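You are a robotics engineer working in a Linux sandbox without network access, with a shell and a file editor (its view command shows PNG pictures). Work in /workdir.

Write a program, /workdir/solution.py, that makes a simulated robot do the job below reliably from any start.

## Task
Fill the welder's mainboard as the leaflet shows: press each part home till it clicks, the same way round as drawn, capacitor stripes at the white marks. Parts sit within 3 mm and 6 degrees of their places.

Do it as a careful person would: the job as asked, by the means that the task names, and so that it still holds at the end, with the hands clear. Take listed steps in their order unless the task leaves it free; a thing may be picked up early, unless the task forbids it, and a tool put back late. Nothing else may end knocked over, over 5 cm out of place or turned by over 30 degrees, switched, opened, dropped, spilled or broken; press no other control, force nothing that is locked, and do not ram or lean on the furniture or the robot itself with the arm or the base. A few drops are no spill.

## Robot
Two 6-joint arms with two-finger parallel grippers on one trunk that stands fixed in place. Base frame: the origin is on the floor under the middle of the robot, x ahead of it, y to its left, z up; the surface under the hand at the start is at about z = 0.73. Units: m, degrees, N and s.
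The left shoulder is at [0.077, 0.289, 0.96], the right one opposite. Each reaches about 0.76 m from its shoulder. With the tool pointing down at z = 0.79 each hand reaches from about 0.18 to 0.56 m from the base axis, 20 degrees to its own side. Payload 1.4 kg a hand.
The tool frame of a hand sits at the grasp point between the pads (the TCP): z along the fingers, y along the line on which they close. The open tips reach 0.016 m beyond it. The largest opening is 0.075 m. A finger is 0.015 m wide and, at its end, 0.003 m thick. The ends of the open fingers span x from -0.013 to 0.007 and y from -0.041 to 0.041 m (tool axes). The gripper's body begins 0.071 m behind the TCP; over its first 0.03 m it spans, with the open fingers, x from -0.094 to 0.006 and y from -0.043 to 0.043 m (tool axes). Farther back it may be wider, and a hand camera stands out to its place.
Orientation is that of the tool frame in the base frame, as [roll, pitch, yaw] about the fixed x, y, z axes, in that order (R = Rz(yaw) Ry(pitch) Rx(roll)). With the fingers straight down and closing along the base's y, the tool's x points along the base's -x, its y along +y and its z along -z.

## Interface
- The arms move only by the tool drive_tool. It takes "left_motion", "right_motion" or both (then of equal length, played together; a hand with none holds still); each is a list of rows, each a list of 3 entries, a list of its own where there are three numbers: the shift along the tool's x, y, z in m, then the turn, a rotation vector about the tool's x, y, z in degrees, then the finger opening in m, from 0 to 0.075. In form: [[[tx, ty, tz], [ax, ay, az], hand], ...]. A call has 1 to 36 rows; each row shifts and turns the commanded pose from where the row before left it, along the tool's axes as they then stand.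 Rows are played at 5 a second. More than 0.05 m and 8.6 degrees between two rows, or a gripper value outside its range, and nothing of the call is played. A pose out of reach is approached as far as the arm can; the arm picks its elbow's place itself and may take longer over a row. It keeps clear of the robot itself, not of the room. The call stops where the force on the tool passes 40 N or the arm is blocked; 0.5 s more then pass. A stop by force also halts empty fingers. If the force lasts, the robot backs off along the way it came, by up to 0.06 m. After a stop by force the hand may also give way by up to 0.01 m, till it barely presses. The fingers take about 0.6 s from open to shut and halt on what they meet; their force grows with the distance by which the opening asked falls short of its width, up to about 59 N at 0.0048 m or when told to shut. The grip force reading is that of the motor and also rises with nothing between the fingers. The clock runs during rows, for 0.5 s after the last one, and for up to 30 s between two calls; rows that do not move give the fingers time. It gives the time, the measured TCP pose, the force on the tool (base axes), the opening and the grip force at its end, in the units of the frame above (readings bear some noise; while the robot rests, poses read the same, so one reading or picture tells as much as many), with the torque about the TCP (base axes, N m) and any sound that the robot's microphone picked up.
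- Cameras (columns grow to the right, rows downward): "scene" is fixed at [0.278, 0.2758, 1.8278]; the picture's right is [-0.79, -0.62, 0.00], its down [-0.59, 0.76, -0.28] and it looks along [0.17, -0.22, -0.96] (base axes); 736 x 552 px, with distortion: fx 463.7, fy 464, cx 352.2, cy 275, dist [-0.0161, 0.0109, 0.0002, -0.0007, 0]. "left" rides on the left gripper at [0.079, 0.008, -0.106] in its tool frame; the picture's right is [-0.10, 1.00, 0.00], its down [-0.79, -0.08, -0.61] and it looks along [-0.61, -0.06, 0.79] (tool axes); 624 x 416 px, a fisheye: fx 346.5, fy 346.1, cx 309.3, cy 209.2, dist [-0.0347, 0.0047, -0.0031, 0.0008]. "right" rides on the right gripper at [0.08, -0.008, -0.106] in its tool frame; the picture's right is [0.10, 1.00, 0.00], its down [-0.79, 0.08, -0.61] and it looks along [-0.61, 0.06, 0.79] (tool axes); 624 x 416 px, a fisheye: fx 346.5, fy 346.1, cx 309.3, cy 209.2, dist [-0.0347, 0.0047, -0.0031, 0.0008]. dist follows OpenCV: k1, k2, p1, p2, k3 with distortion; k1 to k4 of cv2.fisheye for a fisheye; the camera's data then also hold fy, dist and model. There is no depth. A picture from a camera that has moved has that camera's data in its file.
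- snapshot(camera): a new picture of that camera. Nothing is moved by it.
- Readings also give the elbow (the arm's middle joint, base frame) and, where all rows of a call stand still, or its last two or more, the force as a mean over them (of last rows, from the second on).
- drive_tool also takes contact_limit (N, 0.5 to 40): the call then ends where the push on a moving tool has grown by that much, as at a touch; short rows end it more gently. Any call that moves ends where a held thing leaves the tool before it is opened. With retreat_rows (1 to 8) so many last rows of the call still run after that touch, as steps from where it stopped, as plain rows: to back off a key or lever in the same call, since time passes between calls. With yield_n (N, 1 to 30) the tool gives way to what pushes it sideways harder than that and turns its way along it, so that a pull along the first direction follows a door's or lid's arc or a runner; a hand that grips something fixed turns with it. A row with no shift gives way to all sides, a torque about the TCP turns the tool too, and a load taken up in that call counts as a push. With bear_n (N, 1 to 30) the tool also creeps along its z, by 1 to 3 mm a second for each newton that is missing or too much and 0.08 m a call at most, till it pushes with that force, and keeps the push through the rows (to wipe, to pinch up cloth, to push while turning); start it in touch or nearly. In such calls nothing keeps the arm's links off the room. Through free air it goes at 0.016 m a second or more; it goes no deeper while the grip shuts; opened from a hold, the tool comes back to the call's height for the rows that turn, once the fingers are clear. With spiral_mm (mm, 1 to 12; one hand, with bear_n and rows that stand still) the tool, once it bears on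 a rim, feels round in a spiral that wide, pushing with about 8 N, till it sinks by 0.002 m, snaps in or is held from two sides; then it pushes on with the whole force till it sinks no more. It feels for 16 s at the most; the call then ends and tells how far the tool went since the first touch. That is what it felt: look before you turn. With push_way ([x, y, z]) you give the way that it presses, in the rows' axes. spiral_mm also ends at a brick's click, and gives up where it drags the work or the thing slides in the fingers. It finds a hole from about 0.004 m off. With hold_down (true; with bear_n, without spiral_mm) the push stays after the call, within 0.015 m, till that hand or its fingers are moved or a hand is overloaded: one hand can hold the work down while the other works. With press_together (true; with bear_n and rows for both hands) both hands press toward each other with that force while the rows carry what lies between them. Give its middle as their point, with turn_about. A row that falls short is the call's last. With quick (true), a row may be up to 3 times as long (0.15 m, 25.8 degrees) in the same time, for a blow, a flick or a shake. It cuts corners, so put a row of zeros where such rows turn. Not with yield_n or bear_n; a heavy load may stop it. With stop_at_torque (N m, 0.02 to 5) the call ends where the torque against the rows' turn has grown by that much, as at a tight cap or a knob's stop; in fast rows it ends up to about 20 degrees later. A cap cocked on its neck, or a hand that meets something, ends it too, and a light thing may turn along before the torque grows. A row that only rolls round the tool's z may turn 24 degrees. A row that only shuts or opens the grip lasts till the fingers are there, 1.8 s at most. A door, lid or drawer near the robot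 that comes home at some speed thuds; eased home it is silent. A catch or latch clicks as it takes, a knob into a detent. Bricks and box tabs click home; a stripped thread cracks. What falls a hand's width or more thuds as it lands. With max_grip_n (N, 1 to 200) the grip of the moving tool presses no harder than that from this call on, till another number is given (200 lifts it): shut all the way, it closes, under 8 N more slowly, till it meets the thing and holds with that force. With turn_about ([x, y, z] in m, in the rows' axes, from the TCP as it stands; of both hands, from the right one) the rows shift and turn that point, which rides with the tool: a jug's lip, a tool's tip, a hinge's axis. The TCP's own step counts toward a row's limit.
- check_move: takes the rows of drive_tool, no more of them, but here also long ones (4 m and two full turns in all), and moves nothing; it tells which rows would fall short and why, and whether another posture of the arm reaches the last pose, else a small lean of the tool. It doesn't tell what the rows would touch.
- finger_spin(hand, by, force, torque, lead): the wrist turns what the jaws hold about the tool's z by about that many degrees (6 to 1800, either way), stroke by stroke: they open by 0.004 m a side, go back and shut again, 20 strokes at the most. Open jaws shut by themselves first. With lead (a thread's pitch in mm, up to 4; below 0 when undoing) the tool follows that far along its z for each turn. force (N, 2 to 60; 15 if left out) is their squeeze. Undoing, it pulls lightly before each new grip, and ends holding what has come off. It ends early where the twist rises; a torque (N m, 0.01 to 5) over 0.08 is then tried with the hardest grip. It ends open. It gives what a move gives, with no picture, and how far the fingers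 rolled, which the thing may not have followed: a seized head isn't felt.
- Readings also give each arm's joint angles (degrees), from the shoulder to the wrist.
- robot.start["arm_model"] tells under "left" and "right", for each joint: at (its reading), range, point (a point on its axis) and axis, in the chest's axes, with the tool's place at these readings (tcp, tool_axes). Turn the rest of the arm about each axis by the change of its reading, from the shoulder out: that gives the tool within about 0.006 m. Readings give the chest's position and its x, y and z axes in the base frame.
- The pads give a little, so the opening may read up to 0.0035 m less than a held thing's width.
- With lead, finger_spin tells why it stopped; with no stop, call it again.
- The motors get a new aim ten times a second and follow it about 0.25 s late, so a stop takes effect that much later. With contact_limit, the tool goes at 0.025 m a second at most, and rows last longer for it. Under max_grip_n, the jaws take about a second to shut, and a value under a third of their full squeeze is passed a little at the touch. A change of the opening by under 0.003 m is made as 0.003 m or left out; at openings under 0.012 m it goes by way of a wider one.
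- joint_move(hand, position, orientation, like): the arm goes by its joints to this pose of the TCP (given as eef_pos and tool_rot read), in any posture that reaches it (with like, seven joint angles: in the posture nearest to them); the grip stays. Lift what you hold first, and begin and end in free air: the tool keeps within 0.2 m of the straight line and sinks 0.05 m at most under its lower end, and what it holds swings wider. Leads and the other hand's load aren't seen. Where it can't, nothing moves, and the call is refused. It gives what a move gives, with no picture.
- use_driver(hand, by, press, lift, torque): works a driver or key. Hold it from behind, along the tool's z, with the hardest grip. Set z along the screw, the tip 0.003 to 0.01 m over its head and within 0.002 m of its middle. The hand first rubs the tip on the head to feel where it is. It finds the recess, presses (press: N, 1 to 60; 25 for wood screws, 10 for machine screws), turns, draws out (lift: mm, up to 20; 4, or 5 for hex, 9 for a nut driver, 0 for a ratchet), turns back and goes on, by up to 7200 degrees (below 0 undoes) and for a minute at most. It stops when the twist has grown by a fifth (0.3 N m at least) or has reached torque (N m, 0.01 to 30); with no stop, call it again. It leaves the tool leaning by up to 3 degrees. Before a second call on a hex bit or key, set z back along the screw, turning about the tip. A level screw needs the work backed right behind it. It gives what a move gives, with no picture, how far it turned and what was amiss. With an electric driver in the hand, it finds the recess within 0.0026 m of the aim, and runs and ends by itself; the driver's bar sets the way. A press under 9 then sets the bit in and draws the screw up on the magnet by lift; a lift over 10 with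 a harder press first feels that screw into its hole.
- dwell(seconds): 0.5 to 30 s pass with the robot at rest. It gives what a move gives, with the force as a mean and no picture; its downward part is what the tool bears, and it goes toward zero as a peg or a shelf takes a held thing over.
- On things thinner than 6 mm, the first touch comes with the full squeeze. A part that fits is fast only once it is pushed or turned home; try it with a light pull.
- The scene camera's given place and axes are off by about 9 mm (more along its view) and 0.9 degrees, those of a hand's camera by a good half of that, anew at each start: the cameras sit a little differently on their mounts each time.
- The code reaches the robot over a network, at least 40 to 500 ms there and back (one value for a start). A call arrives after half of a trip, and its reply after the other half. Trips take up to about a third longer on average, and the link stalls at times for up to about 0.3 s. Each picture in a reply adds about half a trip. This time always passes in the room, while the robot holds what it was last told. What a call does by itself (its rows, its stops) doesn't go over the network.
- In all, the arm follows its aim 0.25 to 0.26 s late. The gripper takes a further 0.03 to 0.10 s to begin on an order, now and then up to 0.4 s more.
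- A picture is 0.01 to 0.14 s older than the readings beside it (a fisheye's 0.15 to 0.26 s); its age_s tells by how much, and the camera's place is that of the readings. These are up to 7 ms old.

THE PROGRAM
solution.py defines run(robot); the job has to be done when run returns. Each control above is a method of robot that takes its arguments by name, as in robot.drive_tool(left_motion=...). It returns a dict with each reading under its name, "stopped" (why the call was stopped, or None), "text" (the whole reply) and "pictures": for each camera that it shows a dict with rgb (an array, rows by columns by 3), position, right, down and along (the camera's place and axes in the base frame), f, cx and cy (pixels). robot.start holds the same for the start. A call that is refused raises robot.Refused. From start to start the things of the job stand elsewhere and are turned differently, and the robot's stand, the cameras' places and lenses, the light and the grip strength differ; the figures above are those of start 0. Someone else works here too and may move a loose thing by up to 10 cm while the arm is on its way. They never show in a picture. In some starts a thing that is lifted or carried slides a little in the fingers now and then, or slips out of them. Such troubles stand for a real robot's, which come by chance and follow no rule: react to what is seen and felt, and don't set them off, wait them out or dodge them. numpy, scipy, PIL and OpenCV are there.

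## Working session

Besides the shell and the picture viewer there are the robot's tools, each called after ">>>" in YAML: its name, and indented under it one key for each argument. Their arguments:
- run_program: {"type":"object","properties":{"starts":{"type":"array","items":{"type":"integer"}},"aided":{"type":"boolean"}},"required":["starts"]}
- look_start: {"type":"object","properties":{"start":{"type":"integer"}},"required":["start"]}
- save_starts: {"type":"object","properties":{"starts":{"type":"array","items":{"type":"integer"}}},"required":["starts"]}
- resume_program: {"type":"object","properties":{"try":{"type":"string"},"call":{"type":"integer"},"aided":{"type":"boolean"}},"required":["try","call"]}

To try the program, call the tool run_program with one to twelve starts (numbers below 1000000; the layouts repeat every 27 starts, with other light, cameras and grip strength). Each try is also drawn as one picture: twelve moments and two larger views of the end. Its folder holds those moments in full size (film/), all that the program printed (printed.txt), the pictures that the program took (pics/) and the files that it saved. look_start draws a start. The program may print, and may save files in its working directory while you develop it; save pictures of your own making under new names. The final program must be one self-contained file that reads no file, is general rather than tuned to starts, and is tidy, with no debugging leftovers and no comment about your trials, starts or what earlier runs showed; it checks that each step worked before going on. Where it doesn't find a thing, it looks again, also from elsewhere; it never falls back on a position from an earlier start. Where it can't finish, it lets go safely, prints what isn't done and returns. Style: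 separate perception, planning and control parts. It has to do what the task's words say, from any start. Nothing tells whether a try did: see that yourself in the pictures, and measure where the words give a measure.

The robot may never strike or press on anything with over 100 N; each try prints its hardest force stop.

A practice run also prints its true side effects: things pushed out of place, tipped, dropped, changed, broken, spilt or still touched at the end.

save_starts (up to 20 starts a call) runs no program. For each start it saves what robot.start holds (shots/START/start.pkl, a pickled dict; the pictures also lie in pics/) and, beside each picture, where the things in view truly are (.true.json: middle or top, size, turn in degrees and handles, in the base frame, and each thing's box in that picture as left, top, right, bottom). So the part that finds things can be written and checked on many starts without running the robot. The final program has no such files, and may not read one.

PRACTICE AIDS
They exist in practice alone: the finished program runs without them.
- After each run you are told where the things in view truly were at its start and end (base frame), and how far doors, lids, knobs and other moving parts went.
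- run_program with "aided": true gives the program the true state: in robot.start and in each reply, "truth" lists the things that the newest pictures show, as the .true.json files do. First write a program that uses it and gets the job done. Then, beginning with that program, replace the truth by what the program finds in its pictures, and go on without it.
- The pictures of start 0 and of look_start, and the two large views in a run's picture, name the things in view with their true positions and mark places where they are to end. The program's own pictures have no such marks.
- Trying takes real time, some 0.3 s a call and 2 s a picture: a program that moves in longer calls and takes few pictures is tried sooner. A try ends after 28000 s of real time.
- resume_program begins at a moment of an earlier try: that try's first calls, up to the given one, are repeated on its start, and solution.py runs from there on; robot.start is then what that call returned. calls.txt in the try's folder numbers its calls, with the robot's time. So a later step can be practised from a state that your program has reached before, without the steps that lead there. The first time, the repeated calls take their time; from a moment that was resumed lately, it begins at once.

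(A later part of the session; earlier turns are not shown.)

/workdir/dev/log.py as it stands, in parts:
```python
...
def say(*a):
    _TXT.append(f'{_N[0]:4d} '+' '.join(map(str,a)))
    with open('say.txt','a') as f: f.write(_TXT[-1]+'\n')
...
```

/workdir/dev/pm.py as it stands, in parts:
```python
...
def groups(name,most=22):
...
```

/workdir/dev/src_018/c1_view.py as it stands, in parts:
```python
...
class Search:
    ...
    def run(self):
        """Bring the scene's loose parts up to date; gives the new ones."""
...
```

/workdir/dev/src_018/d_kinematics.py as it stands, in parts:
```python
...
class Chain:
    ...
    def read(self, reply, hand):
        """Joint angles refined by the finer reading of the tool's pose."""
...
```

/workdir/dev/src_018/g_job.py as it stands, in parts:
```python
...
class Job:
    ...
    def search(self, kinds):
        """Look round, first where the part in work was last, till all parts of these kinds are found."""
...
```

```bash
cd /workdir/dev; cat src/g_job.py
```

```text
# --------------------------------------------------------------------- Job

TRAVEL, APPROACH, CREEP = 35 * MM, 12 * MM, 4 * MM
# Tool poses on the left side, as x, y, z, yaw and tilt.
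PARKED = (0.32, 0.46, 0.96, 0, 0)
BOARD_VIEWS = ((0.36, 0.2, 0.96, -22, 14), (0.5, 0.1, 0.92, 0, 15))
TABLE_VIEWS = ((0.5, 0.3, 0.94, 0, 8), (0.49, 0.47, 0.94, 0, 8), (0.33, 0.46, 0.95, 0, 0), (0.34, 0.27, 0.95, 0, 0))
OTHER_VIEWS = ((0.33, 0.08, 0.95, 0, 0), (0.46, 0.05, 0.94, 0, 5), (0.43, 0.2, 0.95, -25, 8), (0.42, 0.38, 0.96, 25, 5))
AIM_LEEWAY = np.array([1.2 * MM, 1.2 * MM, 2.5 * MM, 1.3 * DEG, 1.3 * DEG, 0.6 * DEG])
GRASP_LEEWAY = np.array([1.8 * MM, 1.8 * MM, 1.3 * MM, 2 * DEG, 2 * DEG, 2 * DEG])
# How far from its corner, along and across, a part may seem to be when it is truly there.
CORNER_LEEWAY = np.array([2.5, 5.0]) * MM
# Newtons down and toward the corner, and degrees of pitch, as a part is pressed home.
PRESSES = ((13, 1, 0), (19, 0, 0), (25, 0, 0), (30, 0, 0), (26, 0, -4), (28, 0, 8), (30, 0, -4))
ROUNDS = 16


def station(hand, view):
    x, y, z, yaw, tilt = view
    return tool_pose((x, SIDES[hand] * y, z), SIDES[hand] * yaw * DEG, tilt * DEG)


def pinched(kind, grip):
    """The nearest pose in the tool's frame in which a part lies squarely between the pads."""
    along = grip[:3, 2 if kind.round else np.argmax(np.abs(grip[1, :3]))]
    wanted = along * ([1, 0, 1] if kind.round else [0, 1, 0])
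    rotation = turn(np.cross(along, wanted / np.linalg.norm(wanted))) @ grip[:3, :3]
    return pose(apply(grip, kind.middle) * [1, 0, 1] - rotation @ kind.middle, rotation)


class Dropped(Exception):
    """The part has left the fingers."""


class Worker:
    """One arm with its camera, and the part that it holds.

    taken is that part's pose in the tool's frame as it was grasped or has slid to since; grip, as it was last seen.
    """

    def __init__(self, robot, planner, hand):
        self.hand, self.planner, self.calibration, self.scene = hand, planner, planner.calibration, planner.scene
        self.arm = Arm(robot, hand, self.calibration)
        self.eye = Eye(robot, self.arm)
        self.kind = self.grip = self.taken = None
        self.like = ""  #dev

    def carry_level(self):
        return (TABLE if self.scene.board is None else self.scene.table()) + BOARD_HEIGHT + CARRY_HEIGHT

    def rise(self):
        """Straight up, till the fingers and what they hold are above everything."""
        arm = self.arm
        for _ in range(3):
            tool = arm.tool()
            lowest = apply(self.part(), self.kind.outline)[:, 2].min() if self.kind else tool[2, 3] - 16 * MM
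            if lowest < self.carry_level() - 10 * MM:
                with contextlib.suppress(Halted):
                    arm.glide((shifted(tool, UP * (self.carry_level() - lowest)), APPROACH))
        arm.correction = HERE
        arm.regain_step()

    def cross(self, goal, *legs):
        """Move the tool over everything to a goal; a wide turn goes by the middle of the two postures."""
        arm, way = self.arm, [goal]
        self.rise()
        if angle_between(arm.tool(), goal) > 60 * DEG:
            middle = arm.tool((arm.links + self.planner.posture(self.hand, goal)[0]) / 2)
            way.insert(0, at_height(middle, max(arm.tool()[2, 3], goal[2, 3]) + 15 * MM))
        self.check_hold()
        arm.glide(*[(stage, TRAVEL) for stage in way], *legs)
        self.check_hold()

    def travel(self, spot):
        """Go to a station; False if the arm is stopped on the way."""
        try:
            self.cross(station(self.hand, spot))
        except Halted:
            return False
        return True

    def survey(self, spots):
        """Look from these stations, to place the board and the parts."""
        arm, eye, scene = self.arm, self.eye, self.scene
        self.rise()
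        arm.jaw = 0
        for spot in filter(self.travel, spots):
            view = eye.look()
            if spot == BOARD_VIEWS[0]:
                eye.settle_mount(view)
                view.hold(arm.tool(), eye.mount)
            if self.calibration.board is None:
                scene.board = view.guess_board()
            self.sight_board(view, view.fit_board(scene, rough=True))
            if self.calibration.board is not None:
                scene.place_stand(view.paper_votes(scene))
                if spot not in BOARD_VIEWS:
                    Search(view, scene).run()

    def sight_board(self, view, fit):
        """Learn the arm's errors from the board's fit in a view."""
        seen = inverse(view.mount) @ fit.frame
        if fit.likeness > 0.55 and self.calibration.sight(self.hand, self.arm.links, seen, fit.information):
            self.scene.move_board(self.calibration.board)
            view.hold(self.arm.tool(), view.mount)

    def approach(self, pick):
        """Go over a part and look; False if things have changed since the plan was made."""
        scene, item = self.scene, pick.item
        self.rise()
        self.arm.jaw = WIDEST
        lookout = self.planner.lookout(pick)
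        self.cross(at_height(lookout, self.carry_level() + 16 * MM), (lookout, APPROACH))
        view = self.eye.look()
        self.sight_board(view, view.fit_board(scene))
        before = item.frame
        new = Search(view, scene).run()
        say("look", item in scene.loose, item.frame is not before, [(i.kind.name, i.frame[:3, 3].round(3)) for i in new], mmdeg(pose_error(before, item.frame)), round(float(item.likeness), 2))  #dev
        return (item in scene.loose and np.linalg.norm(item.frame[:3, 3] - before[:3, 3]) < 12 * MM
                and all(np.linalg.norm(other.centre() - item.centre()) > 0.12 for other in new))

    def sight_part(self, pick):
        """Correct a part's pose from close by; False if it isn't seen there."""
        view, item = self.eye.look(), pick.item
        prior = spread((3, 3, 0.3 if pick.grasp.flat else 2), (0.5, 0.5, 2))
        fit = view.fit_item(item, view.scenery(self.scene, item), prior, reach=14)
        note("down", kind=item.kind.name, frame=fit.frame, height=self.arm.tool()[2, 3] - item.frame[2, 3])  #dev
        say("down", mmdeg(pose_error(self.arm.tool(), item.frame @ pick.grasp.tool)), mmdeg(pose_error(item.frame, fit.frame)), round(float(fit.likeness), 2))  #dev
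        if fit.likeness > 0.4:
            item.frame = upright(fit.frame[:3, 3], yaw_of(fit.frame))
        return fit.likeness > 0.4

    def close_in(self, pick, height):
        """Bring the open fingers to this height over their grasp, by sight; False if they don't get there."""
        arm, item, grasp = self.arm, pick.item, pick.grasp
        item.frame = item.squared()
        goal = shifted(item.frame @ grasp.tool, UP * height)
        arm.glide((shifted(goal, UP * 4 * MM), 8 * MM))
        if grasp.flat and not height:
            # The fingers end at the table, so a light touch tells its height.
            arm.creep(shifted(goal, -6 * MM * UP))
            item.frame = at_height(item.frame, arm.tool()[2, 3] - grasp.tool[2, 3] + grasp.tips)
        if not self.sight_part(pick):
            return False
        goal = shifted(item.frame @ grasp.tool, UP * height)
        for _ in range(4):
            if not arm.steer(goal, GRASP_LEEWAY * [1, 1, 6 if height else 1, 1, 1, 1]):
                break
        return np.linalg.norm(pose_error(arm.tool(), goal)[:2 if height else 3]) < 5 * MM

    def pick(self, plan):
        """Take hold of a part that the hand has approached; False if the fingers don't get it."""
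        arm, item, grasp = self.arm, plan.pick.item, plan.pick.grasp
        opening = grasp.width + 2 * plan.pick.gap
        arm.jaw = min(opening, WIDEST)
        above = item.kind.size[2] + 22 * MM - grasp.tool[2, 3]
        if not (self.close_in(plan.pick, above) and self.close_in(plan.pick, 0)):
            return False
        grip = pinched(item.kind, inverse(arm.tool()) @ item.frame)
        arm.set_jaw(0)
        say("shut", round(arm.opening / MM, 1), round(grasp.width / MM, 1), mmdeg(pose_error(arm.tool(), item.frame @ grasp.tool)))  #dev
        if not (grasp.width - 5 * MM if plan.place else 2 * MM) < arm.opening < grasp.width + 3 * MM:
            arm.set_jaw(opening)
            return False
        if grasp.flat and plan.place:
            item.frame = arm.tool() @ grip
            self.sight_part(plan.pick)
            grip = pinched(item.kind, inverse(arm.tool()) @ item.frame)
        self.scene.loose.remove(item)
        arm.sounds.clear()
        self.kind, self.grip, self.taken = item.kind, grip, grip
        note("taken", kind=item.kind.name, taken=self.taken)  #dev
        return True

    def clicked(self):
        return self.arm.sounds[-1:] == ["snap"]

    def check_hold(self):
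        if self.kind and self.arm.opening < 2 * MM:
            raise Dropped

    def part(self):
        return self.arm.tool() @ self.grip

    def move_part(self, goal, pace):
        self.arm.glide((goal @ inverse(self.grip), pace))
        self.check_hold()

    def carry(self, goal):
        self.cross(at_height(goal, self.carry_level()) @ inverse(self.grip))

    def let_go(self, opening):
        if self.kind:
            self.scene.sought = Item(self.kind, self.part())
        self.kind = self.grip = self.taken = None
        with contextlib.suppress(Halted):
            self.arm.set_jaw(opening)
        self.rise()

    def set_down(self, plan):
        """Stand the held part on the table; one that is rolled on the way has to be looked for afterwards."""
        arm, release = self.arm, plan.pick.release
        rolled = release is not plan.pick.grasp
        if rolled:
            self.kind, self.grip = release.kind, inverse(release.tool)
        self.carry(plan.spot)
        if not rolled:
            self.find_held(self.eye.look())
        with contextlib.suppress(Halted):
            self.move_part(shifted(plan.spot, UP * 14 * MM), APPROACH)
            for _ in range(2):
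                arm.steer(shifted(plan.spot, UP * 10 * MM) @ inverse(self.grip), 1.5 * GRASP_LEEWAY)
            arm.creep(shifted(plan.spot, -3 * MM * UP) @ inverse(self.grip))
            arm.bear(self.grip[:3, 3], -4 * UP, -UP, rows=3)
            arm.relax()
        self.check_hold()
        part = self.part()
        say("set down", mmdeg(pose_error(plan.spot, part)), self.like, arm.reply[self.hand + "_force"])  #dev
        if not rolled:
            frame = upright((*part[:2, 3], self.scene.table()), yaw_of(part))
            self.scene.loose.append(Item(self.kind, frame, plan.pick.item.stray))
        self.let_go(release.width + 2 * plan.drop.gap)

    def observe(self, learn=False):
        """Find the held part and the board in a new picture, and correct the arm's pose; False without the board."""
        arm, scene = self.arm, self.scene
        self.check_hold()
        view = self.eye.look()
        held = [Body(self.kind.pieces, view.mount @ self.grip)]
        board = view.fit_board(scene, extra=held)
        if board.likeness < 0.45:
            board = max(board, view.fit_board(scene, True, held), key=lambda fit: fit.likeness)
        if board.likeness > 0.35:
            arm.correction = HERE
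            if learn:
                self.sight_board(view, board)
            arm.correction = scene.board @ inverse(board.frame) @ view.mount @ inverse(arm.tool())
        view.hold(arm.tool(), view.mount)
        self.find_held(view)
        note("observe", kind=KINDS.index(self.kind), part=view.mount @ self.grip, board=board.frame, filled=[LEAFLET.index(p) for p in scene.filled], grip=self.taken, sboard=scene.board)  #dev
        self.like = f"b{board.likeness:.2f} " + self.like  #dev
        return board.likeness > 0.35

    def find_held(self, view):
        fit, slid = view.find_held(self.kind, self.taken, self.scene)
        self.grip = inverse(view.mount) @ fit.frame
        self.like = f"p{fit.likeness:.2f} {step_between(self.taken, self.grip)[2] / MM:.1f}" + f" SLIP {mmdeg(step_between(self.taken, self.grip))}" * slid  #dev
        if slid:
            self.taken = pinched(self.kind, self.grip)

    def seat_error(self, place, point=np.zeros(3)):
        """How far a point of the held part is from where it belongs, in the board's axes."""
        return apply(inverse(self.scene.board @ place.seat) @ self.part(), point) - point

    def report(self, tag, place, entry):  #dev
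        say(tag.ljust(6), (self.seat_error(place, entry.corner) / MM).round(1), (step_between(self.scene.board @ place.seat, self.part())[3:] / DEG).round(1), self.like, "SNAP" * self.clicked(), f"F{self.arm.reply[self.hand + '_force'][2]}" * (tag[0] == "F"))  #dev
        self.like = ""  #dev

    def touch_down(self, place, entry):
        """Set the part's low corner down inside the socket; False if the board isn't seen."""
        arm, goal = self.arm, self.scene.board @ place.seat @ entry.frame
        for height, pace in ((20 * MM, APPROACH), (8 * MM, CREEP)):
            self.move_part(shifted(goal, UP * height + [2 * MM, 0, 0]), pace)
            seen = self.observe()
            self.report("hover", place, entry)  #dev
        if not seen:
            return False
        for _ in range(5):
            if not arm.nudge(self.grip, goal, 5 * MM, AIM_LEEWAY):
                break
        self.report("aim", place, entry)  #dev
        corner = apply(self.grip, entry.corner)
        arm.lower(corner, self.part()[2, 3] - goal[2, 3] + 2 * MM)
        arm.bear(corner, -2.5 * UP, -UP, rows=2)
        self.report("touch", place, entry)  #dev
        return True

    def sweep(self, place, entry):
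        """Slide the part's low corner along both walls into the socket's corner; False if it isn't there."""
        arm, seat = self.arm, self.scene.board @ place.seat
        ways = [seat[:3, axis] * entry.sweep[axis] for axis in (1, 0) if entry.sweep[axis]]
        if not ways or self.clicked():
            return True
        for force, down in ((4.5, 3.3), (7, 4.3)):
            for way in ways:
                goal = shifted(arm.tool(), way * (way @ seat[:3, :3] @ entry.short))
                push = force * way + 1.5 * (sum(ways) - way) * (way is not ways[0]) - down * UP
                arm.bear(apply(self.grip, entry.corner), push, way - 0.5 * UP, goal)
            self.observe()
            self.report("sweep", place, entry)  #dev
            beyond = (self.seat_error(place, entry.corner) * entry.sweep)[:2] / CORNER_LEEWAY
            if beyond.min() > -0.5 or beyond.max() > 1:
                break
        return beyond.max() < 1 and beyond.min() > -1.5

    def press(self, place, entry):
        """Right the part in its corner and press it home, harder and harder and at last rocking, till it clicks."""
        arm, seat, foot = self.arm, self.scene.board @ place.seat, self.grip[:3, 3]
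        aside = seat[:3, :3] @ entry.sweep
        righted = turned(self.part(), entry.corner, pose_error(self.part(), seat)[3:])
        arm.bear(foot, -6 * UP + 2.5 * aside, -UP, righted @ inverse(self.grip), rows=8)
        self.report("F6", place, entry)  #dev
        for force, share, pitch in PRESSES:
            if self.clicked() or np.abs(self.seat_error(place)[:2]).max() > (7 + 0.4 * force) * MM:
                break
            self.check_hold()
            rocked = turned(arm.tool(), foot, seat[:3, 0] * pitch * DEG)
            with contextlib.suppress(Halted):
                arm.bear(foot, -force * UP + share * aside, -UP, rocked if pitch else None)
            self.report(f"F{force:.0f}", place, entry)  #dev
        arm.relax()

    def seat(self, place, entry):
        """One try at a socket; a part that springs out again is pressed once more."""
        with contextlib.suppress(Halted):
            if self.touch_down(place, entry) and self.sweep(place, entry):
                self.press(place, entry)
        with contextlib.suppress(Halted):
            if self.arm.sounds[-2:] == ["snap", "pop"]:
                self.press(place, entry)
        return self.clicked()

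    def insert(self, plan):
        """Bring the held part home and let go of it; False if it is still in the hand."""
        place, taken = plan.place, self.taken
        self.carry(self.scene.board @ place.seat)
        for attempt in range(len(ENTRIES)):
            self.observe(learn=not attempt)
            slid = step_between(taken, self.taken)
            if np.linalg.norm(slid[:3]) > 8 * MM or np.linalg.norm(slid[3:]) > 8 * DEG:
                say("regrasp", self.like)  #dev
                break
            if self.seat(place, Entry(place.kind, plan.side, attempt)):
                say("RESULT", place.label, attempt)  #dev
                self.let_go(plan.pick.grasp.width + 2 * plan.drop.gap)
                if not self.clicked():
                    raise Dropped
                self.scene.filled.append(place)
                return True
            self.observe()  #dev
            self.report("end", place, Entry(place.kind, plan.side, attempt))  #dev
            self.rise()
        return False


class Job:
    """The whole task: which hand does what, and what is tried after a mishap."""

    def __init__(self, robot):
        self.robot, self.scene = robot, Scene()
        self.planner = Planner(Calibration({hand: Chain(robot.start, hand) for hand in SIDES}), self.scene)
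        self.workers = {hand: Worker(robot, self.planner, hand) for hand in SIDES}
        self.active = None

    def park(self):
        if self.active:
            self.active.travel(PARKED)

    def use(self, hand):
        """Only one arm at a time is over the table; a stop of one resets the command of the other."""
        worker = self.workers[hand]
        if worker is not self.active:
            self.park()
            self.active, worker.arm.in_step = worker, False
        return worker

    def begin(self):
        """Survey the table; False if the board isn't found."""
        for hand, worker in self.workers.items():
            worker.arm.jump(worker.arm.reach(station(hand, PARKED))[0])
        for spots in (BOARD_VIEWS + TABLE_VIEWS, OTHER_VIEWS + BOARD_VIEWS + TABLE_VIEWS):
            for hand in reversed(SIDES):
                self.use(hand).survey(spots)
            say("missing", {kind.name: self.scene.missing(kind) for kind in KINDS if self.scene.missing(kind)})  #dev
            note("layout", board=self.scene.board, loose=[(KINDS.index(i.kind), i.frame) for i in self.scene.loose])  #dev
            if self.planner.calibration.board is not None:
                return True
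        return False

    def search(self, kinds):
        """Look round, first where the part in work was last, till all parts of these kinds are found."""
        last = self.scene.sought.frame[:2, 3]
        for hand in sorted(SIDES, key=lambda hand: -SIDES[hand] * last[1]):
            ahead = last * [1, SIDES[hand]] - [0.08, 0]
            for spot in sorted(TABLE_VIEWS + OTHER_VIEWS, key=lambda spot: np.linalg.norm(spot[:2] - ahead)):
                if all(self.scene.missing(kind) <= 0 for kind in kinds):
                    return
                self.use(hand).survey([spot])
                say("search", hand, spot, [(i.kind.name, i.frame[:3, 3].round(3), round(yaw_of(i.frame) / DEG), round(float(i.likeness), 2)) for i in self.scene.loose if i.stray])  #dev

    def choose(self, place):
        """The next plan for this place; if there is none, the parts round about are looked at afresh."""
        scene = self.scene
        self.search([place.kind])
        plan = self.planner.plan(place)
        for item in scene.items(place.kind) if plan is None else ():
            scene.sought = item
            scene.loose = [other for other in scene.loose if np.linalg.norm(other.centre() - item.centre()) > 0.15]
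            self.search(KINDS)
        return plan or self.planner.plan(place) or self.planner.clearing(place)

    def carry_out(self, plan):
        """Follow a plan; True if it ends with the part home."""
        worker = self.use(plan.pick.hand)
        self.scene.sought = plan.pick.item
        if not worker.approach(plan.pick):
            return False
        self.planner.failed.append(plan.pick)
        if not worker.pick(plan):
            return False
        if plan.place is None:
            self.planner.failed.pop()
            worker.set_down(plan)
        elif worker.insert(plan):
            return True
        else:
            say("RESULT", plan.place.label, "put back")  #dev
            worker.set_down(self.planner.put_back(plan))
        return False

    def free_hand(self, plan):
        """After a mishap: stand what the hand still holds on the table, open it and lift it."""
        worker = self.workers[plan.pick.hand]
        if worker.kind:
            with contextlib.suppress(Dropped, Halted):
                worker.check_hold()
                worker.set_down(self.planner.put_back(plan) if plan.place else plan)
        worker.let_go(max(worker.arm.jaw, plan.pick.grasp.width + 2 * plan.pick.gap))

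    def fill(self, place):
        """Bring a part into this place; False if that fails in every round."""
        scene, idle = self.scene, 0
        if place.kind is COVER and scene.filled != LEAFLET[:LEAFLET.index(place)]:
            return False
        self.planner.failed.clear()
        scene.sought = Item(place.kind, scene.board)
        for _ in range(ROUNDS):
            plan = self.choose(place)
            if plan is None:
                say("RESULT", place.label, "no plan")  #dev
                idle += 1
                if idle == 2:
                    break
                continue
            say("PLAN", place.label, plan.pick.hand, "tilt", round(tilt_of(plan.pick.grasp.tool) / DEG), "side", plan.side, "cost", round(plan.cost, 1), plan.pick.item.frame[:3, 3].round(3), "" if plan.place else f"DETOUR {plan.pick.item.kind.name} h{heading_of(plan.pick.item.frame @ plan.pick.grasp.tool) / DEG:.0f} -> {plan.pick.release.kind.name} {plan.spot[:2, 3].round(2)} h{heading_of(plan.spot @ plan.pick.release.tool) / DEG:.0f} t{tilt_of(plan.pick.release.tool) / DEG:.0f}")  #dev
            try:
                if self.carry_out(plan):
                    return True
            except (Dropped, Halted, self.robot.Refused):
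                say("RESULT", place.label, "mishap", _tb.format_exc().split("\n")[-2])  #dev
                scene.dropped.add(plan.pick.item.kind.base)
                self.free_hand(plan)
            except Exception:
                self.free_hand(plan)
                raise
        return False


def run(robot):
    job = Job(robot)
    try:
        if job.begin():
            for place in LEAFLET:
                job.fill(place)
        job.park()
    except Exception as error:
        print(_tb.format_exc())  #dev
        print(f"Stopped early: {error!r}")
    undone = [place.label for place in LEAFLET if place not in job.scene.filled]
    print("Not seated: " + ", ".join(undone) if undone else "All parts are seated.")
```

```bash
cd /workdir; grep -n -A8 "^def fuse_plate\|^def fuse_clips" dev/src/b1_shapes.py; cat > dev/cv.py <<'E'
import sys,re,glob
import numpy as np
rows=[]
for f in sorted(sum([glob.glob(f'/workdir/runs/{r}_start*/say.txt') for r in sys.argv[2:]],[])):
    L=open(f).read().split('\n'); on=False; cur=None
    for l in L:
        if ' PLAN ' in l:
            lab=l.split('PLAN ')[1].split(' left')[0].split(' right')[0]
            on = re.fullmatch(sys.argv[1],lab) is not None
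            m=re.search(r'tilt (-?\d+) side (-?\d+)',l); tilt,side=m.groups()
        if not on: continue
        t=l.split()
        if len(t)<2: continue
        v=re.findall(r'\[([^\]]*)\]',l)
        if t[1]=='touch':
            cur=dict(run=f.split('/')[3],lab=lab,tilt=tilt,side=side,touch=np.array(v[0].split(),float),rot=np.array(v[1].split(),float),sweep=None,ok=False,F=None); rows.append(cur)
        elif t[1]=='sweep' and cur: cur['sweep']=np.array(v[0].split(),float); cur['like']=l.split(']')[-1]
        elif t[1]=='heard' and cur and 'snap' in l: cur['ok']=True
        elif t[1][0]=='F' and cur and not cur['F'] and 'SNAP' in l: cur['F']=t[1]
for r in sorted(rows,key=lambda r:r['touch'][1]):
    print(r['run'].ljust(12),r['lab'],r['tilt'].rjust(3),r['side'].rjust(2),r['touch'],r['rot'],r['sweep'],'OK' if r['ok'] else '--',r['F'],r.get('like'))
E
python3 dev/cv.py "F1 F2" 015 017 018
```

```text
112:def fuse_plate():
113-    return [block(0, 0, 49.8, 47.7, 0, 3, BLACK)]
114-
115-
116:def fuse_clips():
117-    return [solid for x in (-14, 14) for solid in (
118-        block(x, 0, 6.9, 11.1, 3, 5.9, COPPER), *(block(x, y, 6.9, 2.15, 3, 11.7, COPPER) for y in (-6.6, 6.6)))]
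119-
120-
121-def cradle():
122-    """The rails and end stands that hold the board."""
123-    solids = []
124-    for s in (-1, 1):
017_start10  F1 F2  25 -1 [ 6.2 -8.4 14.9] [2.  3.6 0.2] [-33.6  -8.2  17.7] -- None  b0.79 p0.61 1.4  
015_start10  F1 F2  25 -1 [ 3.2 -3.8  2.2] [2.6 2.9 0.2] [-0.5  0.2  0.8] OK F19   
017_start10  F1 F2  20 -1 [ 4.7 -3.6  2.3] [ 2.9  2.8 -0.5] [-0.6 -0.2  0.6] OK F19  b0.79 p0.64 1.2  
017_start11  F1 F2  20 -1 [ 5.6 -3.5  1.8] [ 2.5  3.7 -0.4] [-0.6  0.2  0.4] OK F13  b0.82 p0.66 1.2  
018_start15  F1 F2  20 -1 [ 4.2 -3.5  2.2] [2.7 4.  0.1] [-0.8 -0.5  0.2] OK F19  b0.75 p0.68 3.2  
018_start30  F1 F2  20 -1 [ 5.  -3.4  1.9] [ 2.6  3.6 -0.1] [-0.6  0.2  0.2] OK F13  b0.82 p0.79 0.5  
018_start14  F1 F2  20 -1 [ 3.8 -3.3  1.7] [ 3.1  3.8 -0.2] [-0.7 -0.2  0.6] OK F19  b0.78 p0.67 0.4  
015_start11  F1 F2  20 -1 [ 4.1 -2.9  1.6] [ 2.8  3.2 -0.1] [-0.6  0.2  0.5] OK F19   
017_start12  F1 F2  20 -1 [ 5.1 -2.9  1.7] [ 2.8  3.5 -0.1] [-0.5  0.   0.4] OK F19  b0.78 p0.76 0.4  
017_start14  F1 F2  20 -1 [ 2.7 -2.9  2.1] [ 2.6  3.1 -0.1] [-0.7 -0.2  0.7] OK F19  b0.78 p0.67 0.4  
015_start12  F1 F2  20 -1 [ 2.7 -2.8  2. ] [2.9 3.8 0.1] [-0.5 -0.1  0.6] OK F19  b0.77 p0.77 0.4  
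018_start33  F1 F2  20 -1 [ 3.2 -2.8  1.9] [ 3.   3.7 -0.1] [-0.8 -0.3  0.5] OK F13  b0.79 p0.63 1.9  
015_start16  F1 F2  20 -1 [ 3.  -2.5  1.4] [2.9 3.9 0.1] [-0.   0.1  0.7] OK F19  b0.77 p0.71 0.7  
015_start9   F1 F2  20 -1 [ 4.2 -2.5  1.6] [ 2.7  4.4 -0.1] [-0.5  0.1  0.7] OK F13  b0.77 p0.71 0.6  
018_start28  F1 F2  20 -1 [ 3.8 -2.5  1.5] [2.3 3.1 0. ] [-0.5 -0.2  0.8] OK F19  b0.77 p0.69 -0.2  
017_start5   F1 F2  20 -1 [ 5.2 -2.4  1.7] [ 2.8  2.9 -0.2] [-0.6 -0.   0.3] OK F13  b0.81 p0.63 0.3  
018_start31  F1 F2  20 -1 [ 5.2 -2.4  3.1] [ 3.1  3.9 -0.1] [-5.3  2.6  2.8] -- None  b0.76 p0.55 1.0  
015_start14  F1 F2  20 -1 [ 5.  -2.3  2.4] [ 2.8  2.9 -0.2] [-0.5 -0.3  1.1] OK F13   
015_start13  F1 F2  20 -1 [ 4.6 -2.2  0.3] [ 2.7  4.  -0. ] [-0.6  0.2 -0.1] OK F19   
015_start5   F1 F2  20 -1 [ 1.3 -2.2  2.2] [2.3 3.3 0.3] [-0.6  0.   0.5] OK F13   
017_start15  F1 F2  20 -1 [ 4.3 -2.2  1.8] [2.9 3.1 0. ] [-0.6 -0.2  0.3] OK F19  b0.76 p0.70 0.4  
015_start6   F1 F2  20 -1 [ 3.8 -2.1  1.5] [2.6 3.5 0.1] [-0.5  0.5  0.3] OK F13   
017_start18  F1 F2  20 -1 [ 4.2 -2.1  2.9] [ 2.8  3.3 -0. ] [-0.7 -0.5  0.6] OK F19  b0.75 p0.74 0.6  
018_start17  F1 F2  20 -1 [ 3.7 -2.1  1.8] [ 2.7  3.2 -0.1] [-0.4 -0.1  0.6] OK F19  b0.81 p0.67 0.1  
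015_start15  F1 F2  20 -1 [ 4.1 -2.   2.2] [2.6 3.1 0. ] [-0.5  0.2  0.2] OK F13   
018_start31  F1 F2  15 -1 [ 4.6 -2.   3.4] [ 3.1  3.9 -0.1] [-0.5  3.4  2. ] -- None  b0.76 p0.73 0.9  
015_start7   F1 F2  20 -1 [ 1.9 -1.8  2. ] [2.6 3.2 0. ] [-0.6 -0.3  0.7] OK F19  b0.82 p0.74 0.5  
018_start29  F1 F2  20 -1 [ 2.7 -1.8  1.5] [2.5 3.4 0.2] [-0.6  0.1  0.2] OK F19  b0.83 p0.73 0.5  
018_start31  F1 F2  10 -1 [ 4.1 -1.8  2.9] [ 3.1  4.1 -0.3] [-6.2  2.2  3.3] -- None  b0.77 p0.82 1.1  
017_start7   F1 F2  20 -1 [ 3.6 -1.7  2. ] [ 2.7  3.5 -0. ] [-0.5 -0.5  0.7] OK F13  b0.81 p0.73 1.6  
018_start10  F1 F2  25 -1 [ 3.2 -1.7  1.8] [2.7 3.9 0.2] [-0.4 -0.1  0.4] OK F13  b0.81 p0.56 1.6  
017_start8   F1 F2  20 -1 [ 4.  -1.6  0.6] [3.  3.7 0.3] [-0.5 -0.1  0.2] OK F13  b0.81 p0.75 0.3  
018_start18  F1 F2  20 -1 [ 4.1 -1.6  1.9] [ 3.1  3.7 -0.2] [-0.7 -0.5  0.6] OK F19  b0.76 p0.73 0.9  
018_start31  F1 F2  15 -1 [ 3.8 -1.5  2. ] [ 3.2  3.8 -0.2] [-0.7  3.2  1.2] -- None  b0.76 p0.60 1.3  
017_start9   F1 F2  20 -1 [ 4.6 -1.4  2.3] [2.5 3.1 0. ] [-0.4  0.   0.8] OK F13  b0.77 p0.71 0.6  
018_start31  F1 F2  20 -1 [ 4.  -1.3  3.3] [ 3.1  3.9 -0.2] [-6.   2.6  2.5] -- None  b0.76 p0.53 1.0  
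018_start33  F1 F2  20 -1 [ 4.3 -1.3  3.5] [ 3.2  3.2 -0.2] [-0.   2.1  4.2] -- None  b0.82 p0.80 0.5  
018_start31  F1 F2  25 -1 [ 3.8 -1.2  4.5] [3.4 3.3 0.1] [-2.9  0.7  5.1] -- None  b0.76 p0.78 0.5  
018_start5   F1 F2  20 -1 [ 2.1 -1.1  1.4] [2.9 3.3 0.2] [-0.6 -0.1  0.5] OK F19  b0.81 p0.63 0.3  
017_start19  F1 F2  20 -1 [ 3.4 -1.   1.7] [ 3.2  3.7 -0. ] [-0.5 -0.3  0.7] OK F19  b0.80 p0.72 1.4  
018_start31  F1 F2  20 -1 [ 5.2 -1.   3.3] [ 3.2  3.3 -0.1] [-0.3  1.6  4.3] -- None  b0.75 p0.83 0.7  
018_start31  F1 F2  10 -1 [ 2.5 -1.   2.7] [ 3.3  4.2 -0.2] [-0.6  0.1  0.6] OK F28  b0.77 p0.77 1.6  
018_start31  F1 F2  10 -1 [ 4.1 -0.9  4. ] [ 3.3  3.9 -0.1] [-0.5  1.2  5. ] -- None  b0.78 p0.85 0.7  
017_start10  F1 F2  25 -1 [ 3.4 -0.8  4.7] [3.5 3.  0.2] [0.2 0.6 5.3] -- None  b0.82 p0.72 1.4  
018_start27  F1 F2  20 -1 [ 2.5 -0.7  1.8] [2.8 3.6 0.1] [-0.5 -0.5  0.7] OK F19  b0.79 p0.67 0.6  
018_start15  F1 F2  20 -1 [ 3.6 -0.5  4.3] [3.  2.8 0.3] [-1.5  1.7  4.7] -- None  b0.78 p0.80 1.9  
018_start31  F1 F2  25 -1 [ 3.9 -0.4  4.9] [2.8 3.1 0.2] [-2.7  0.9  5.1] -- None  b0.77 p0.78 0.5  
018_start31  F1 F2  15 -1 [ 3.  -0.3  3.9] [ 3.   4.  -0.3] [-0.1  1.3  4.4] -- None  b0.75 p0.81 1.0  
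018_start31  F1 F2  25 -1 [3.2 0.1 5.1] [ 3.4  3.3 -0.2] [0.2 1.2 4.5] -- None  b0.76 p0.78 0.4  
018_start30  F1 F2  20 -1 [ 2.5  2.6 11.7] [3.8 3.4 0.2] [ 3.   5.9 12.2] -- None  b0.81 p0.84 0.5  
```

```bash
cd /workdir; python3 - <<'E'
import subprocess
for lab in ["F[12]"]:
    print(subprocess.run(['python3','dev/cv.py',lab,'018'],capture_output=True,text=True).stdout)
for lab in ["D1","K[12]","X1","X2","C[56]","Q[12]","G[12]","L1","T1","C[1-4]"]:
    o=subprocess.run(['python3','dev/cv.py',lab,'017'],capture_output=True,text=True).stdout.strip().split('\n')
    print(lab,len(o),'fails',sum(' -- ' in l for l in o))
    for l in o:
        if ' -- ' in l: print('   ',l)
E
grep -h missing runs/018_start*/say.txt
```

```text
018_start30  F1  10 -1 [ 5.  -3.5  5.5] [-0.8  8.3 -0.2] [ 2.4 -1.   0.6] -- None  b0.80 p0.46 -0.1  
018_start28  F1  10 -1 [ 4.8 -2.9  4.4] [-0.4  8.2  0.3] [-0.8 -0.1  1.4] OK F6  b0.77 p0.50 -0.1  
018_start18  F2  10 -1 [ 5.1 -2.6  2.2] [-0.7  8.7 -0.4] [-0.1 -2.1  1.1] OK F6  b0.73 p0.56 -0.1  
018_start17  F2  30 -1 [ 4.7 -2.5  0.7] [-1.   8.9 -0.2] [ 1.2 -0.8  4.4] OK F13  b0.78 p0.28 1.8  
018_start10  F1  10 -1 [ 3.5 -2.3  4.8] [-0.4  9.   0.1] [-0.8 -0.1  0.2] OK F6  b0.83 p0.54 -0.2  
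018_start10  F2  15 -1 [ 4.8 -2.3  4.9] [-0.4  7.5 -0.2] [-0.9 -0.7  0.2] OK F6  b0.77 p0.60 -0.2  
018_start33  F2  40 -1 [ 2.5 -2.3  4. ] [0.  8.8 0.3] [-1.8 -1.2  2.1] OK F19  b0.75 p0.47 -0.0  
018_start30  F2   5 -1 [ 4.8 -2.1  1.4] [-0.6  8.8 -0.2] [ 1.1 -1.9  1. ] OK F6  b0.76 p0.53 0.1  
018_start17  F1  10 -1 [ 3.4 -1.9  1.7] [-0.4  9.1  0. ] [-0.7 -1.1  1.2] OK F6  b0.80 p0.52 -0.3  
018_start29  F1  10 -1 [ 5.3 -1.9  2.3] [-0.4  8.7 -0.4] [-0.8 -0.4  0.5] OK F6  b0.82 p0.47 -0.0  
018_start31  F1  10 -1 [ 5.  -1.7  2.3] [-0.3  9.  -0. ] [-0.8 -1.1  1.4] OK F6  b0.75 p0.40 -0.0  
018_start5   F2  10 -1 [ 4.9 -1.7  2.2] [-0.2  8.4 -0.4] [ 0.7 -2.1  1.4] OK F6  b0.78 p0.49 -0.0  
018_start18  F1  15 -1 [ 3.8 -1.6  0.8] [ 0.3  8.8 -0.1] [-0.5 -0.5  0.5] OK F6  b0.78 p0.45 -0.1  
018_start14  F1  10 -1 [ 3.4 -1.5  1.1] [-0.5  8.9  0.1] [-0.7 -0.8  0.8] OK F6  b0.78 p0.55 -0.1  
018_start15  F1  10 -1 [ 4.4 -1.5  2. ] [-0.3  8.5 -0. ] [-0.7 -1.1  1.1] OK F6  b0.78 p0.51 0.1  
018_start27  F2  10 -1 [ 5.8 -1.4  2.3] [-0.5  8.6 -0.1] [-0.7 -1.5  0.8] OK F6  b0.77 p0.59 0.0  
018_start28  F2  10 -1 [ 4.2 -1.3  1.6] [-0.2  8.  -0.1] [-0.9 -0.8  1.9] OK F6  b0.74 p0.54 0.1  
018_start30  F1  10 -1 [ 4.1 -1.2  2.8] [-0.2  8.1 -0. ] [ 1.4 -1.   1.5] -- None  b0.80 p0.45 -0.0  
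018_start31  F2   5 -1 [ 4.  -1.2  1.8] [-0.4  8.4 -0. ] [-0.8 -1.7  1. ] OK F6  b0.70 p0.51 -0.1  
018_start14  F2   5 -1 [ 3.4 -1.   1.3] [-0.4  9.1  0.1] [-0.6 -1.1  0.8] OK F6  b0.76 p0.61 0.0  
018_start33  F1   5 -1 [ 5.5 -1.   1.7] [-0.3  8.8  0.1] [-0.8  0.2  1. ] OK F6  b0.81 p0.51 0.0  
018_start28  F1  10 -1 [ 4.1 -0.7  1.1] [-0.2  8.1  0. ] [ 2.6 -0.7 -0.2] -- None  b0.76 p0.45 -0.1  
018_start5   F1  10 -1 [ 3.2 -0.7  0.7] [ 0.   8.9 -0. ] [ 2.1 -0.3 -0.4] OK F6  b0.79 p0.45 -0.1  
018_start27  F1   5 -1 [ 2.3 -0.5  1.4] [-0.2  8.8  0.2] [-0.8 -0.4  0.5] OK F6  b0.80 p0.54 0.1  
018_start30  F1  10 -1 [ 2.4 -0.5  4.2] [-0.2  8.1  0. ] [-0.5 -0.9  1.1] OK F6  b0.80 p0.44 -0.1  
018_start29  F2   0 -1 [ 2.9 -0.4  1.4] [-0.   9.3 -0. ] [-1.1 -0.8  1. ] OK F6  b0.78 p0.57 -0.2  
018_start15  F2   5 -1 [ 3.2 -0.3  1.9] [ 0.4  8.4 -0. ] [-0.5 -0.7  0.8] OK F6  b0.75 p0.59 -0.1  

D1 12 fails 0
K[12] 24 fails 0
X1 12 fails 0
X2 12 fails 0
C[56] 25 fails 1
    017_start14  C5  35  1 [-2.1 -6.1  3.8] [-10.6   2.1  -0.2] [22.2 28.5  0.6] -- None  b0.58 p0.63 -0.1  
Q[12] 24 fails 0
G[12] 24 fails 0
L1 12 fails 0
T1 12 fails 0
C[1-4] 48 fails 0
  35 missing {}
  37 missing {}
  37 missing {}
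  33 missing {}
  35 missing {}
  37 missing {}
  37 missing {}
  33 missing {}
  33 missing {}
  33 missing {'fuse': -1}
  35 missing {}
  33 missing {}
```

```bash
cd /workdir; for s in 30 28; do echo "=== $s"; awk '/PLAN F1 left|PLAN F1 right/{p=1} /RESULT F1 [0-9]/{print; exit} p' runs/018_start$s/say.txt | cut -c1-150; done; grep -A12 "sweep  \[ *2.1 -0.3" runs/018_start5/say.txt | head -5;  grep -B8 -A6 "sweep  \[ *1.2 -0.8" runs/018_start17/say.txt
```

```text
=== 30
  33 PLAN F1 left tilt 10 side -1 cost 0.0 [0.401 0.362 0.73 ] 
  35 look True True [] [-0.3 -0.9  0.5 -0.1  0.2  0.3] 0.84
  37 down [  1.9   0.2 -17.2   0.1  -0.1  -0.1] [ 0.3 -0.1  0.1 -0.1  0.1 -0.1] 0.88
  41 down [ 0.1  0.9  1.   0.1 -0.   0.1] [-1.6 -1.5 -0.   0.   0.   0.2] 0.92
  42 shut 36.8 38.0 [-1.6 -3.1  1.  -0.4 -0.1  0.1]
  43 down [-1.2 -0.4  0.9  0.1 -0.1 -0. ] [ 0.2 -0.3  0.  -0.   0.   0.5] 0.88
  48 hover  [ 3.8  0.  24.4] [0.2 7.7 0.3] b0.80 p0.45 0.0  
  50 hover  [ 2.7  1.  12.6] [0.3 8.  0.6] b0.80 p0.44 0.1  
  52 aim    [ 4.4 -1.4  7.8] [-0.4  8.1 -0. ]   
  54 touch  [ 4.1 -1.2  2.8] [-0.2  8.1 -0. ]   
  57 sweep  [ 1.5 -1.   1.4] [-0.2  8.8 -1.6] b0.80 p0.45 -0.1  
  60 sweep  [ 1.4 -1.   1.5] [-0.5  8.7 -1.6] b0.80 p0.45 -0.0  
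  61 F6     [ 3.3 -0.4  5.5] [ 0.7  0.5 -1.3]   F6.5
  62 F13    [ 4.1 -2.2  4.2] [ 0.5  0.6 -1.5]   F16.9
  63 F19    [ 3.3 -3.2  2.9] [ 0.3  0.7 -1.7]   F23.5
  64 F25    [ 2.4 -6.  -0.7] [-0.1  1.2 -1.8]   F27.8
  65 !! stopped in row 7 (left hand): the arm was blocked (hand on something outside); the commanded pose is now the measured one []
  65 F30    [ 4.9 -2.   4.7] [ 1.   1.6 -2.1]   F4.6
  66 F26    [ 3.2 -5.4 -2.2] [-3.9  3.2 -2.3]   F28.0
  67 F28    [ 2.6 -5.8 -1.8] [ 5.   4.6 -2. ]   F28.3
  68 !! stopped in row 4 (left hand): the arm was blocked (hand on something outside); the commanded pose is now the measured one []
  68 F30    [ 4.4 -1.7  2.1] [ 4.4  5.1 -2.1]   F5.7
  70 end    [ 1.2 -0.5  2.5] [ 4.5  4.4 -1. ] b0.81 p0.44 -0.3  
  71 out of step [ 0.2  0.1 -2.2  1.3 -0.  -0.1]
  76 hover  [ 2.5 -1.  24.2] [ 0.3  8.5 -0.3] b0.79 p0.46 0.1  
  78 hover  [ 3.7 -0.9 12.6] [0.1 8.4 0.5] b0.80 p0.42 0.1  
  83 aim    [ 4.8 -2.   9.1] [-0.4  8.1 -0. ]   
  85 touch  [ 5.  -3.5  5.5] [-0.8  8.3 -0.2]   
  88 sweep  [ 2.4 -1.   0.6] [-0.7  9.3 -2. ] b0.80 p0.46 -0.1  
  91 sweep  [ 2.4 -1.   0.6] [-0.7  9.2 -1.9] b0.80 p0.46 -0.1  
  92 F6     [ 4.4 -0.5  5.5] [ 0.8  0.6 -1.4]   F6.7
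  93 F13    [ 5.3 -2.4  4. ] [ 0.5  0.7 -1.7]   F18.0
  94 F19    [ 5.4 -4.9  2.1] [ 0.2  1.  -2. ]   F23.7
  95 F25    [ 3.8 -6.1 -0.5] [ 0.1  1.7 -2. ]   F29.5
  96 !! stopped in row 7 (left hand): the arm was blocked (hand on something outside); the commanded pose is now the measured one []
  96 F30    [ 6.5 -2.   4.4] [ 1.3  2.1 -2.2]   F5.3
  97 F26    [ 4.4 -7.2 -2.9] [-3.7  3.7 -2.5]   F28.2
  98 F28    [ 4.9 -6.7 -2.4] [ 6.   5.2 -2.4]   F27.3
  99 !! stopped in row 5 (left hand): the arm was blocked (hand on something outside); the commanded pose is now the measured one []
  99 F30    [ 5.7 -1.7  1.7] [ 5.5  5.8 -2.3]   F5.7
 101 end    [ 2.6 -0.3  2. ] [ 5.5  4.8 -1.1] b0.81 p0.45 -0.3  
 108 hover  [ 2.5  1.8 25.2] [ 0.1  8.6 -0.2] b0.78 p0.42 0.1  
 110 hover  [ 2.2  0.2 12.6] [0.2 8.  0.5] b0.79 p0.43 0.1  
 111 aim    [3.  1.3 8.4] [0.2 7.9 0.2]   
 113 touch  [ 2.4 -0.5  4.2] [-0.2  8.1  0. ]   
 116 sweep  [-0.5 -0.9  1.1] [-0.6  8.8 -0.9] b0.80 p0.44 -0.1  
 117 heard  snap
 117 F6     [-0.3 -0.7  0.5] [ 0.2  0.5 -0.3]  SNAP F1.8
 118 RESULT F1 2
=== 28
  37 PLAN F1 left tilt 10 side -1 cost 0.0 [0.509 0.317 0.727] 
  39 look True True [] [ 2.9  0.7  0.2 -0.   0.2  0.3] 0.88
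  41 down [ -0.5  -0.1 -19.5   0.    0.2  -0. ] [ 0.1 -0.8  0.   0.   0.1 -0.5] 0.93
  44 down [-1.  -1.9  0.5 -0.1  0.3 -0.1] [-1.1  0.9 -0.1 -0.  -0.  -0.2] 0.95
  46 shut 36.9 38.0 [-0.7 -1.4  0.9  0.1 -0.   0.1]
  47 down [-1.7 -0.5  0.5 -0.1  0.2 -0. ] [ 0.8  0.3 -0.1 -0.  -0.   0.3] 0.93
  52 hover  [ 2.6  2.2 24.7] [ 0.3  8.8 -0. ] b0.77 p0.44 0.1  
  54 hover  [ 3.7  0.6 12.1] [0.2 7.8 0.8] b0.77 p0.48 0.0  
  56 aim    [ 4.  -1.2  7.4] [-0.1  8.1  0.1]   
  58 touch  [ 4.1 -0.7  1.1] [-0.2  8.1  0. ]   
  61 sweep  [ 2.7 -0.5 -0.1] [-0.6  8.7 -1.4] b0.77 p0.47 -0.1  
  64 sweep  [ 2.6 -0.7 -0.2] [-1.   8.9 -1.7] b0.76 p0.45 -0.1  
  65 F6     [ 4.5 -0.5  4.5] [ 0.6  0.4 -1.3]   F6.3
  66 F13    [ 4.8 -1.9  3.3] [ 0.4  0.5 -1.5]   F18.4
  67 F19    [ 2.8 -4.   1.8] [ 0.   0.7 -1.4]   F25.4
  68 F25    [ 3.3 -6.9 -2.6] [-0.5  1.1 -1.7]   F28.3
  69 !! stopped in row 7 (left hand): the arm was blocked (hand on something outside); the commanded pose is now the measured one []
  69 F30    [ 5.8 -2.   3.7] [ 0.8  1.2 -1.9]   F4.9
  70 F26    [ 3.8 -5.4 -2.1] [-4.2  2.9 -2.2]   F28.3
  71 F28    [ 2.4 -5.  -1.9] [ 4.7  4.3 -1.9]   F26.1
  72 !! stopped in row 4 (left hand): the arm was blocked (hand on something outside); the commanded pose is now the measured one []
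  72 F30    [ 5.3 -1.5  1.3] [ 3.9  4.6 -2. ]   F5.1
  74 end    [ 2.3 -0.1  2.5] [ 4.1  3.7 -0.4] b0.77 p0.48 0.0  
  80 hover  [ 1.9 -2.1 22.8] [-0.1  9.5 -0.9] b0.78 p0.53 0.1  
  82 hover  [ 5.  -1.5 10.1] [0.  8.1 0.4] b0.76 p0.45 0.1  
  82 aim    [ 5.  -1.5 10.1] [0.  8.1 0.4]   
  84 touch  [ 4.8 -2.9  4.4] [-0.4  8.2  0.3]   
  87 sweep  [-0.8 -0.1  1.4] [-0.3  7.8  0.6] b0.77 p0.50 -0.1  
  88 heard  snap
  88 F6     [-0.1 -0.1  0.5] [ 0.3 -0.  -0.2]  SNAP F3.9
  89 RESULT F1 1
  60 sweep  [ 2.1 -0.3 -0.4] [-0.8  9.2 -0. ] b0.79 p0.45 -0.1  
  61 heard  snap
  61 F6     [ 1.8 -0.1 -0.9] [ 0.2  0.8 -0. ]  SNAP F4.5
  62 RESULT F1 0
  64 PLAN F2 left tilt 10 side -1 cost 0.0 [0.37  0.287 0.733] 
  67 down [  0.3  -0.5 -18.2  -0.    0.    0. ] [ 0.3  0.6  0.1 -0.2 -0.1  1. ] 0.82
  70 down [-0.7  0.1  0.5  0.2  0.1 -0.2] [-4.2  0.5 -0.1 -0.2 -0.1  1.6] 0.8
  74 shut 36.7 38.0 [-0.  -0.8 -0.5 -0.3 -1.1 -0.1]
  75 down [ 0.2 -1.  -0.7  0.1 -1.1 -0.2] [ 1.7  1.  -0.1 -0.  -0.1  0.1] 0.6
  80 hover  [ 1.5 -0.9 23. ] [-0.4 10.4 -0.8] b0.81 p0.61 0.5  
  82 hover  [ 5.5 -1.  11.6] [ 0.2  9.5 -0.2] b0.81 p0.62 -0.1  
  83 aim    [ 5.4  0.3 10.7] [-0.2  8.5 -0.1]   
  85 touch  [ 4.7 -2.5  0.7] [-1.   8.9 -0.2]   
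  88 sweep  [ 1.2 -0.8  4.4] [-1.1  6.   0.9] b0.78 p0.28 1.8  
  89 F6     [-0.5 -1.   3.7] [-0.1  0.3  0.8]   F3.0
  90 heard  snap
  90 F13    [-0.3 -2.5  0. ] [-0.3  0.4  0.9]  SNAP F15.6
  91 RESULT F2 0
  93 PLAN F1 F2 left tilt 20 side -1 cost 0.0 [0.402 0.405 0.725] 
  95 look True True [] [-2.2 -5.1  2.7 -1.  -0.6  1.2] 0.94
```

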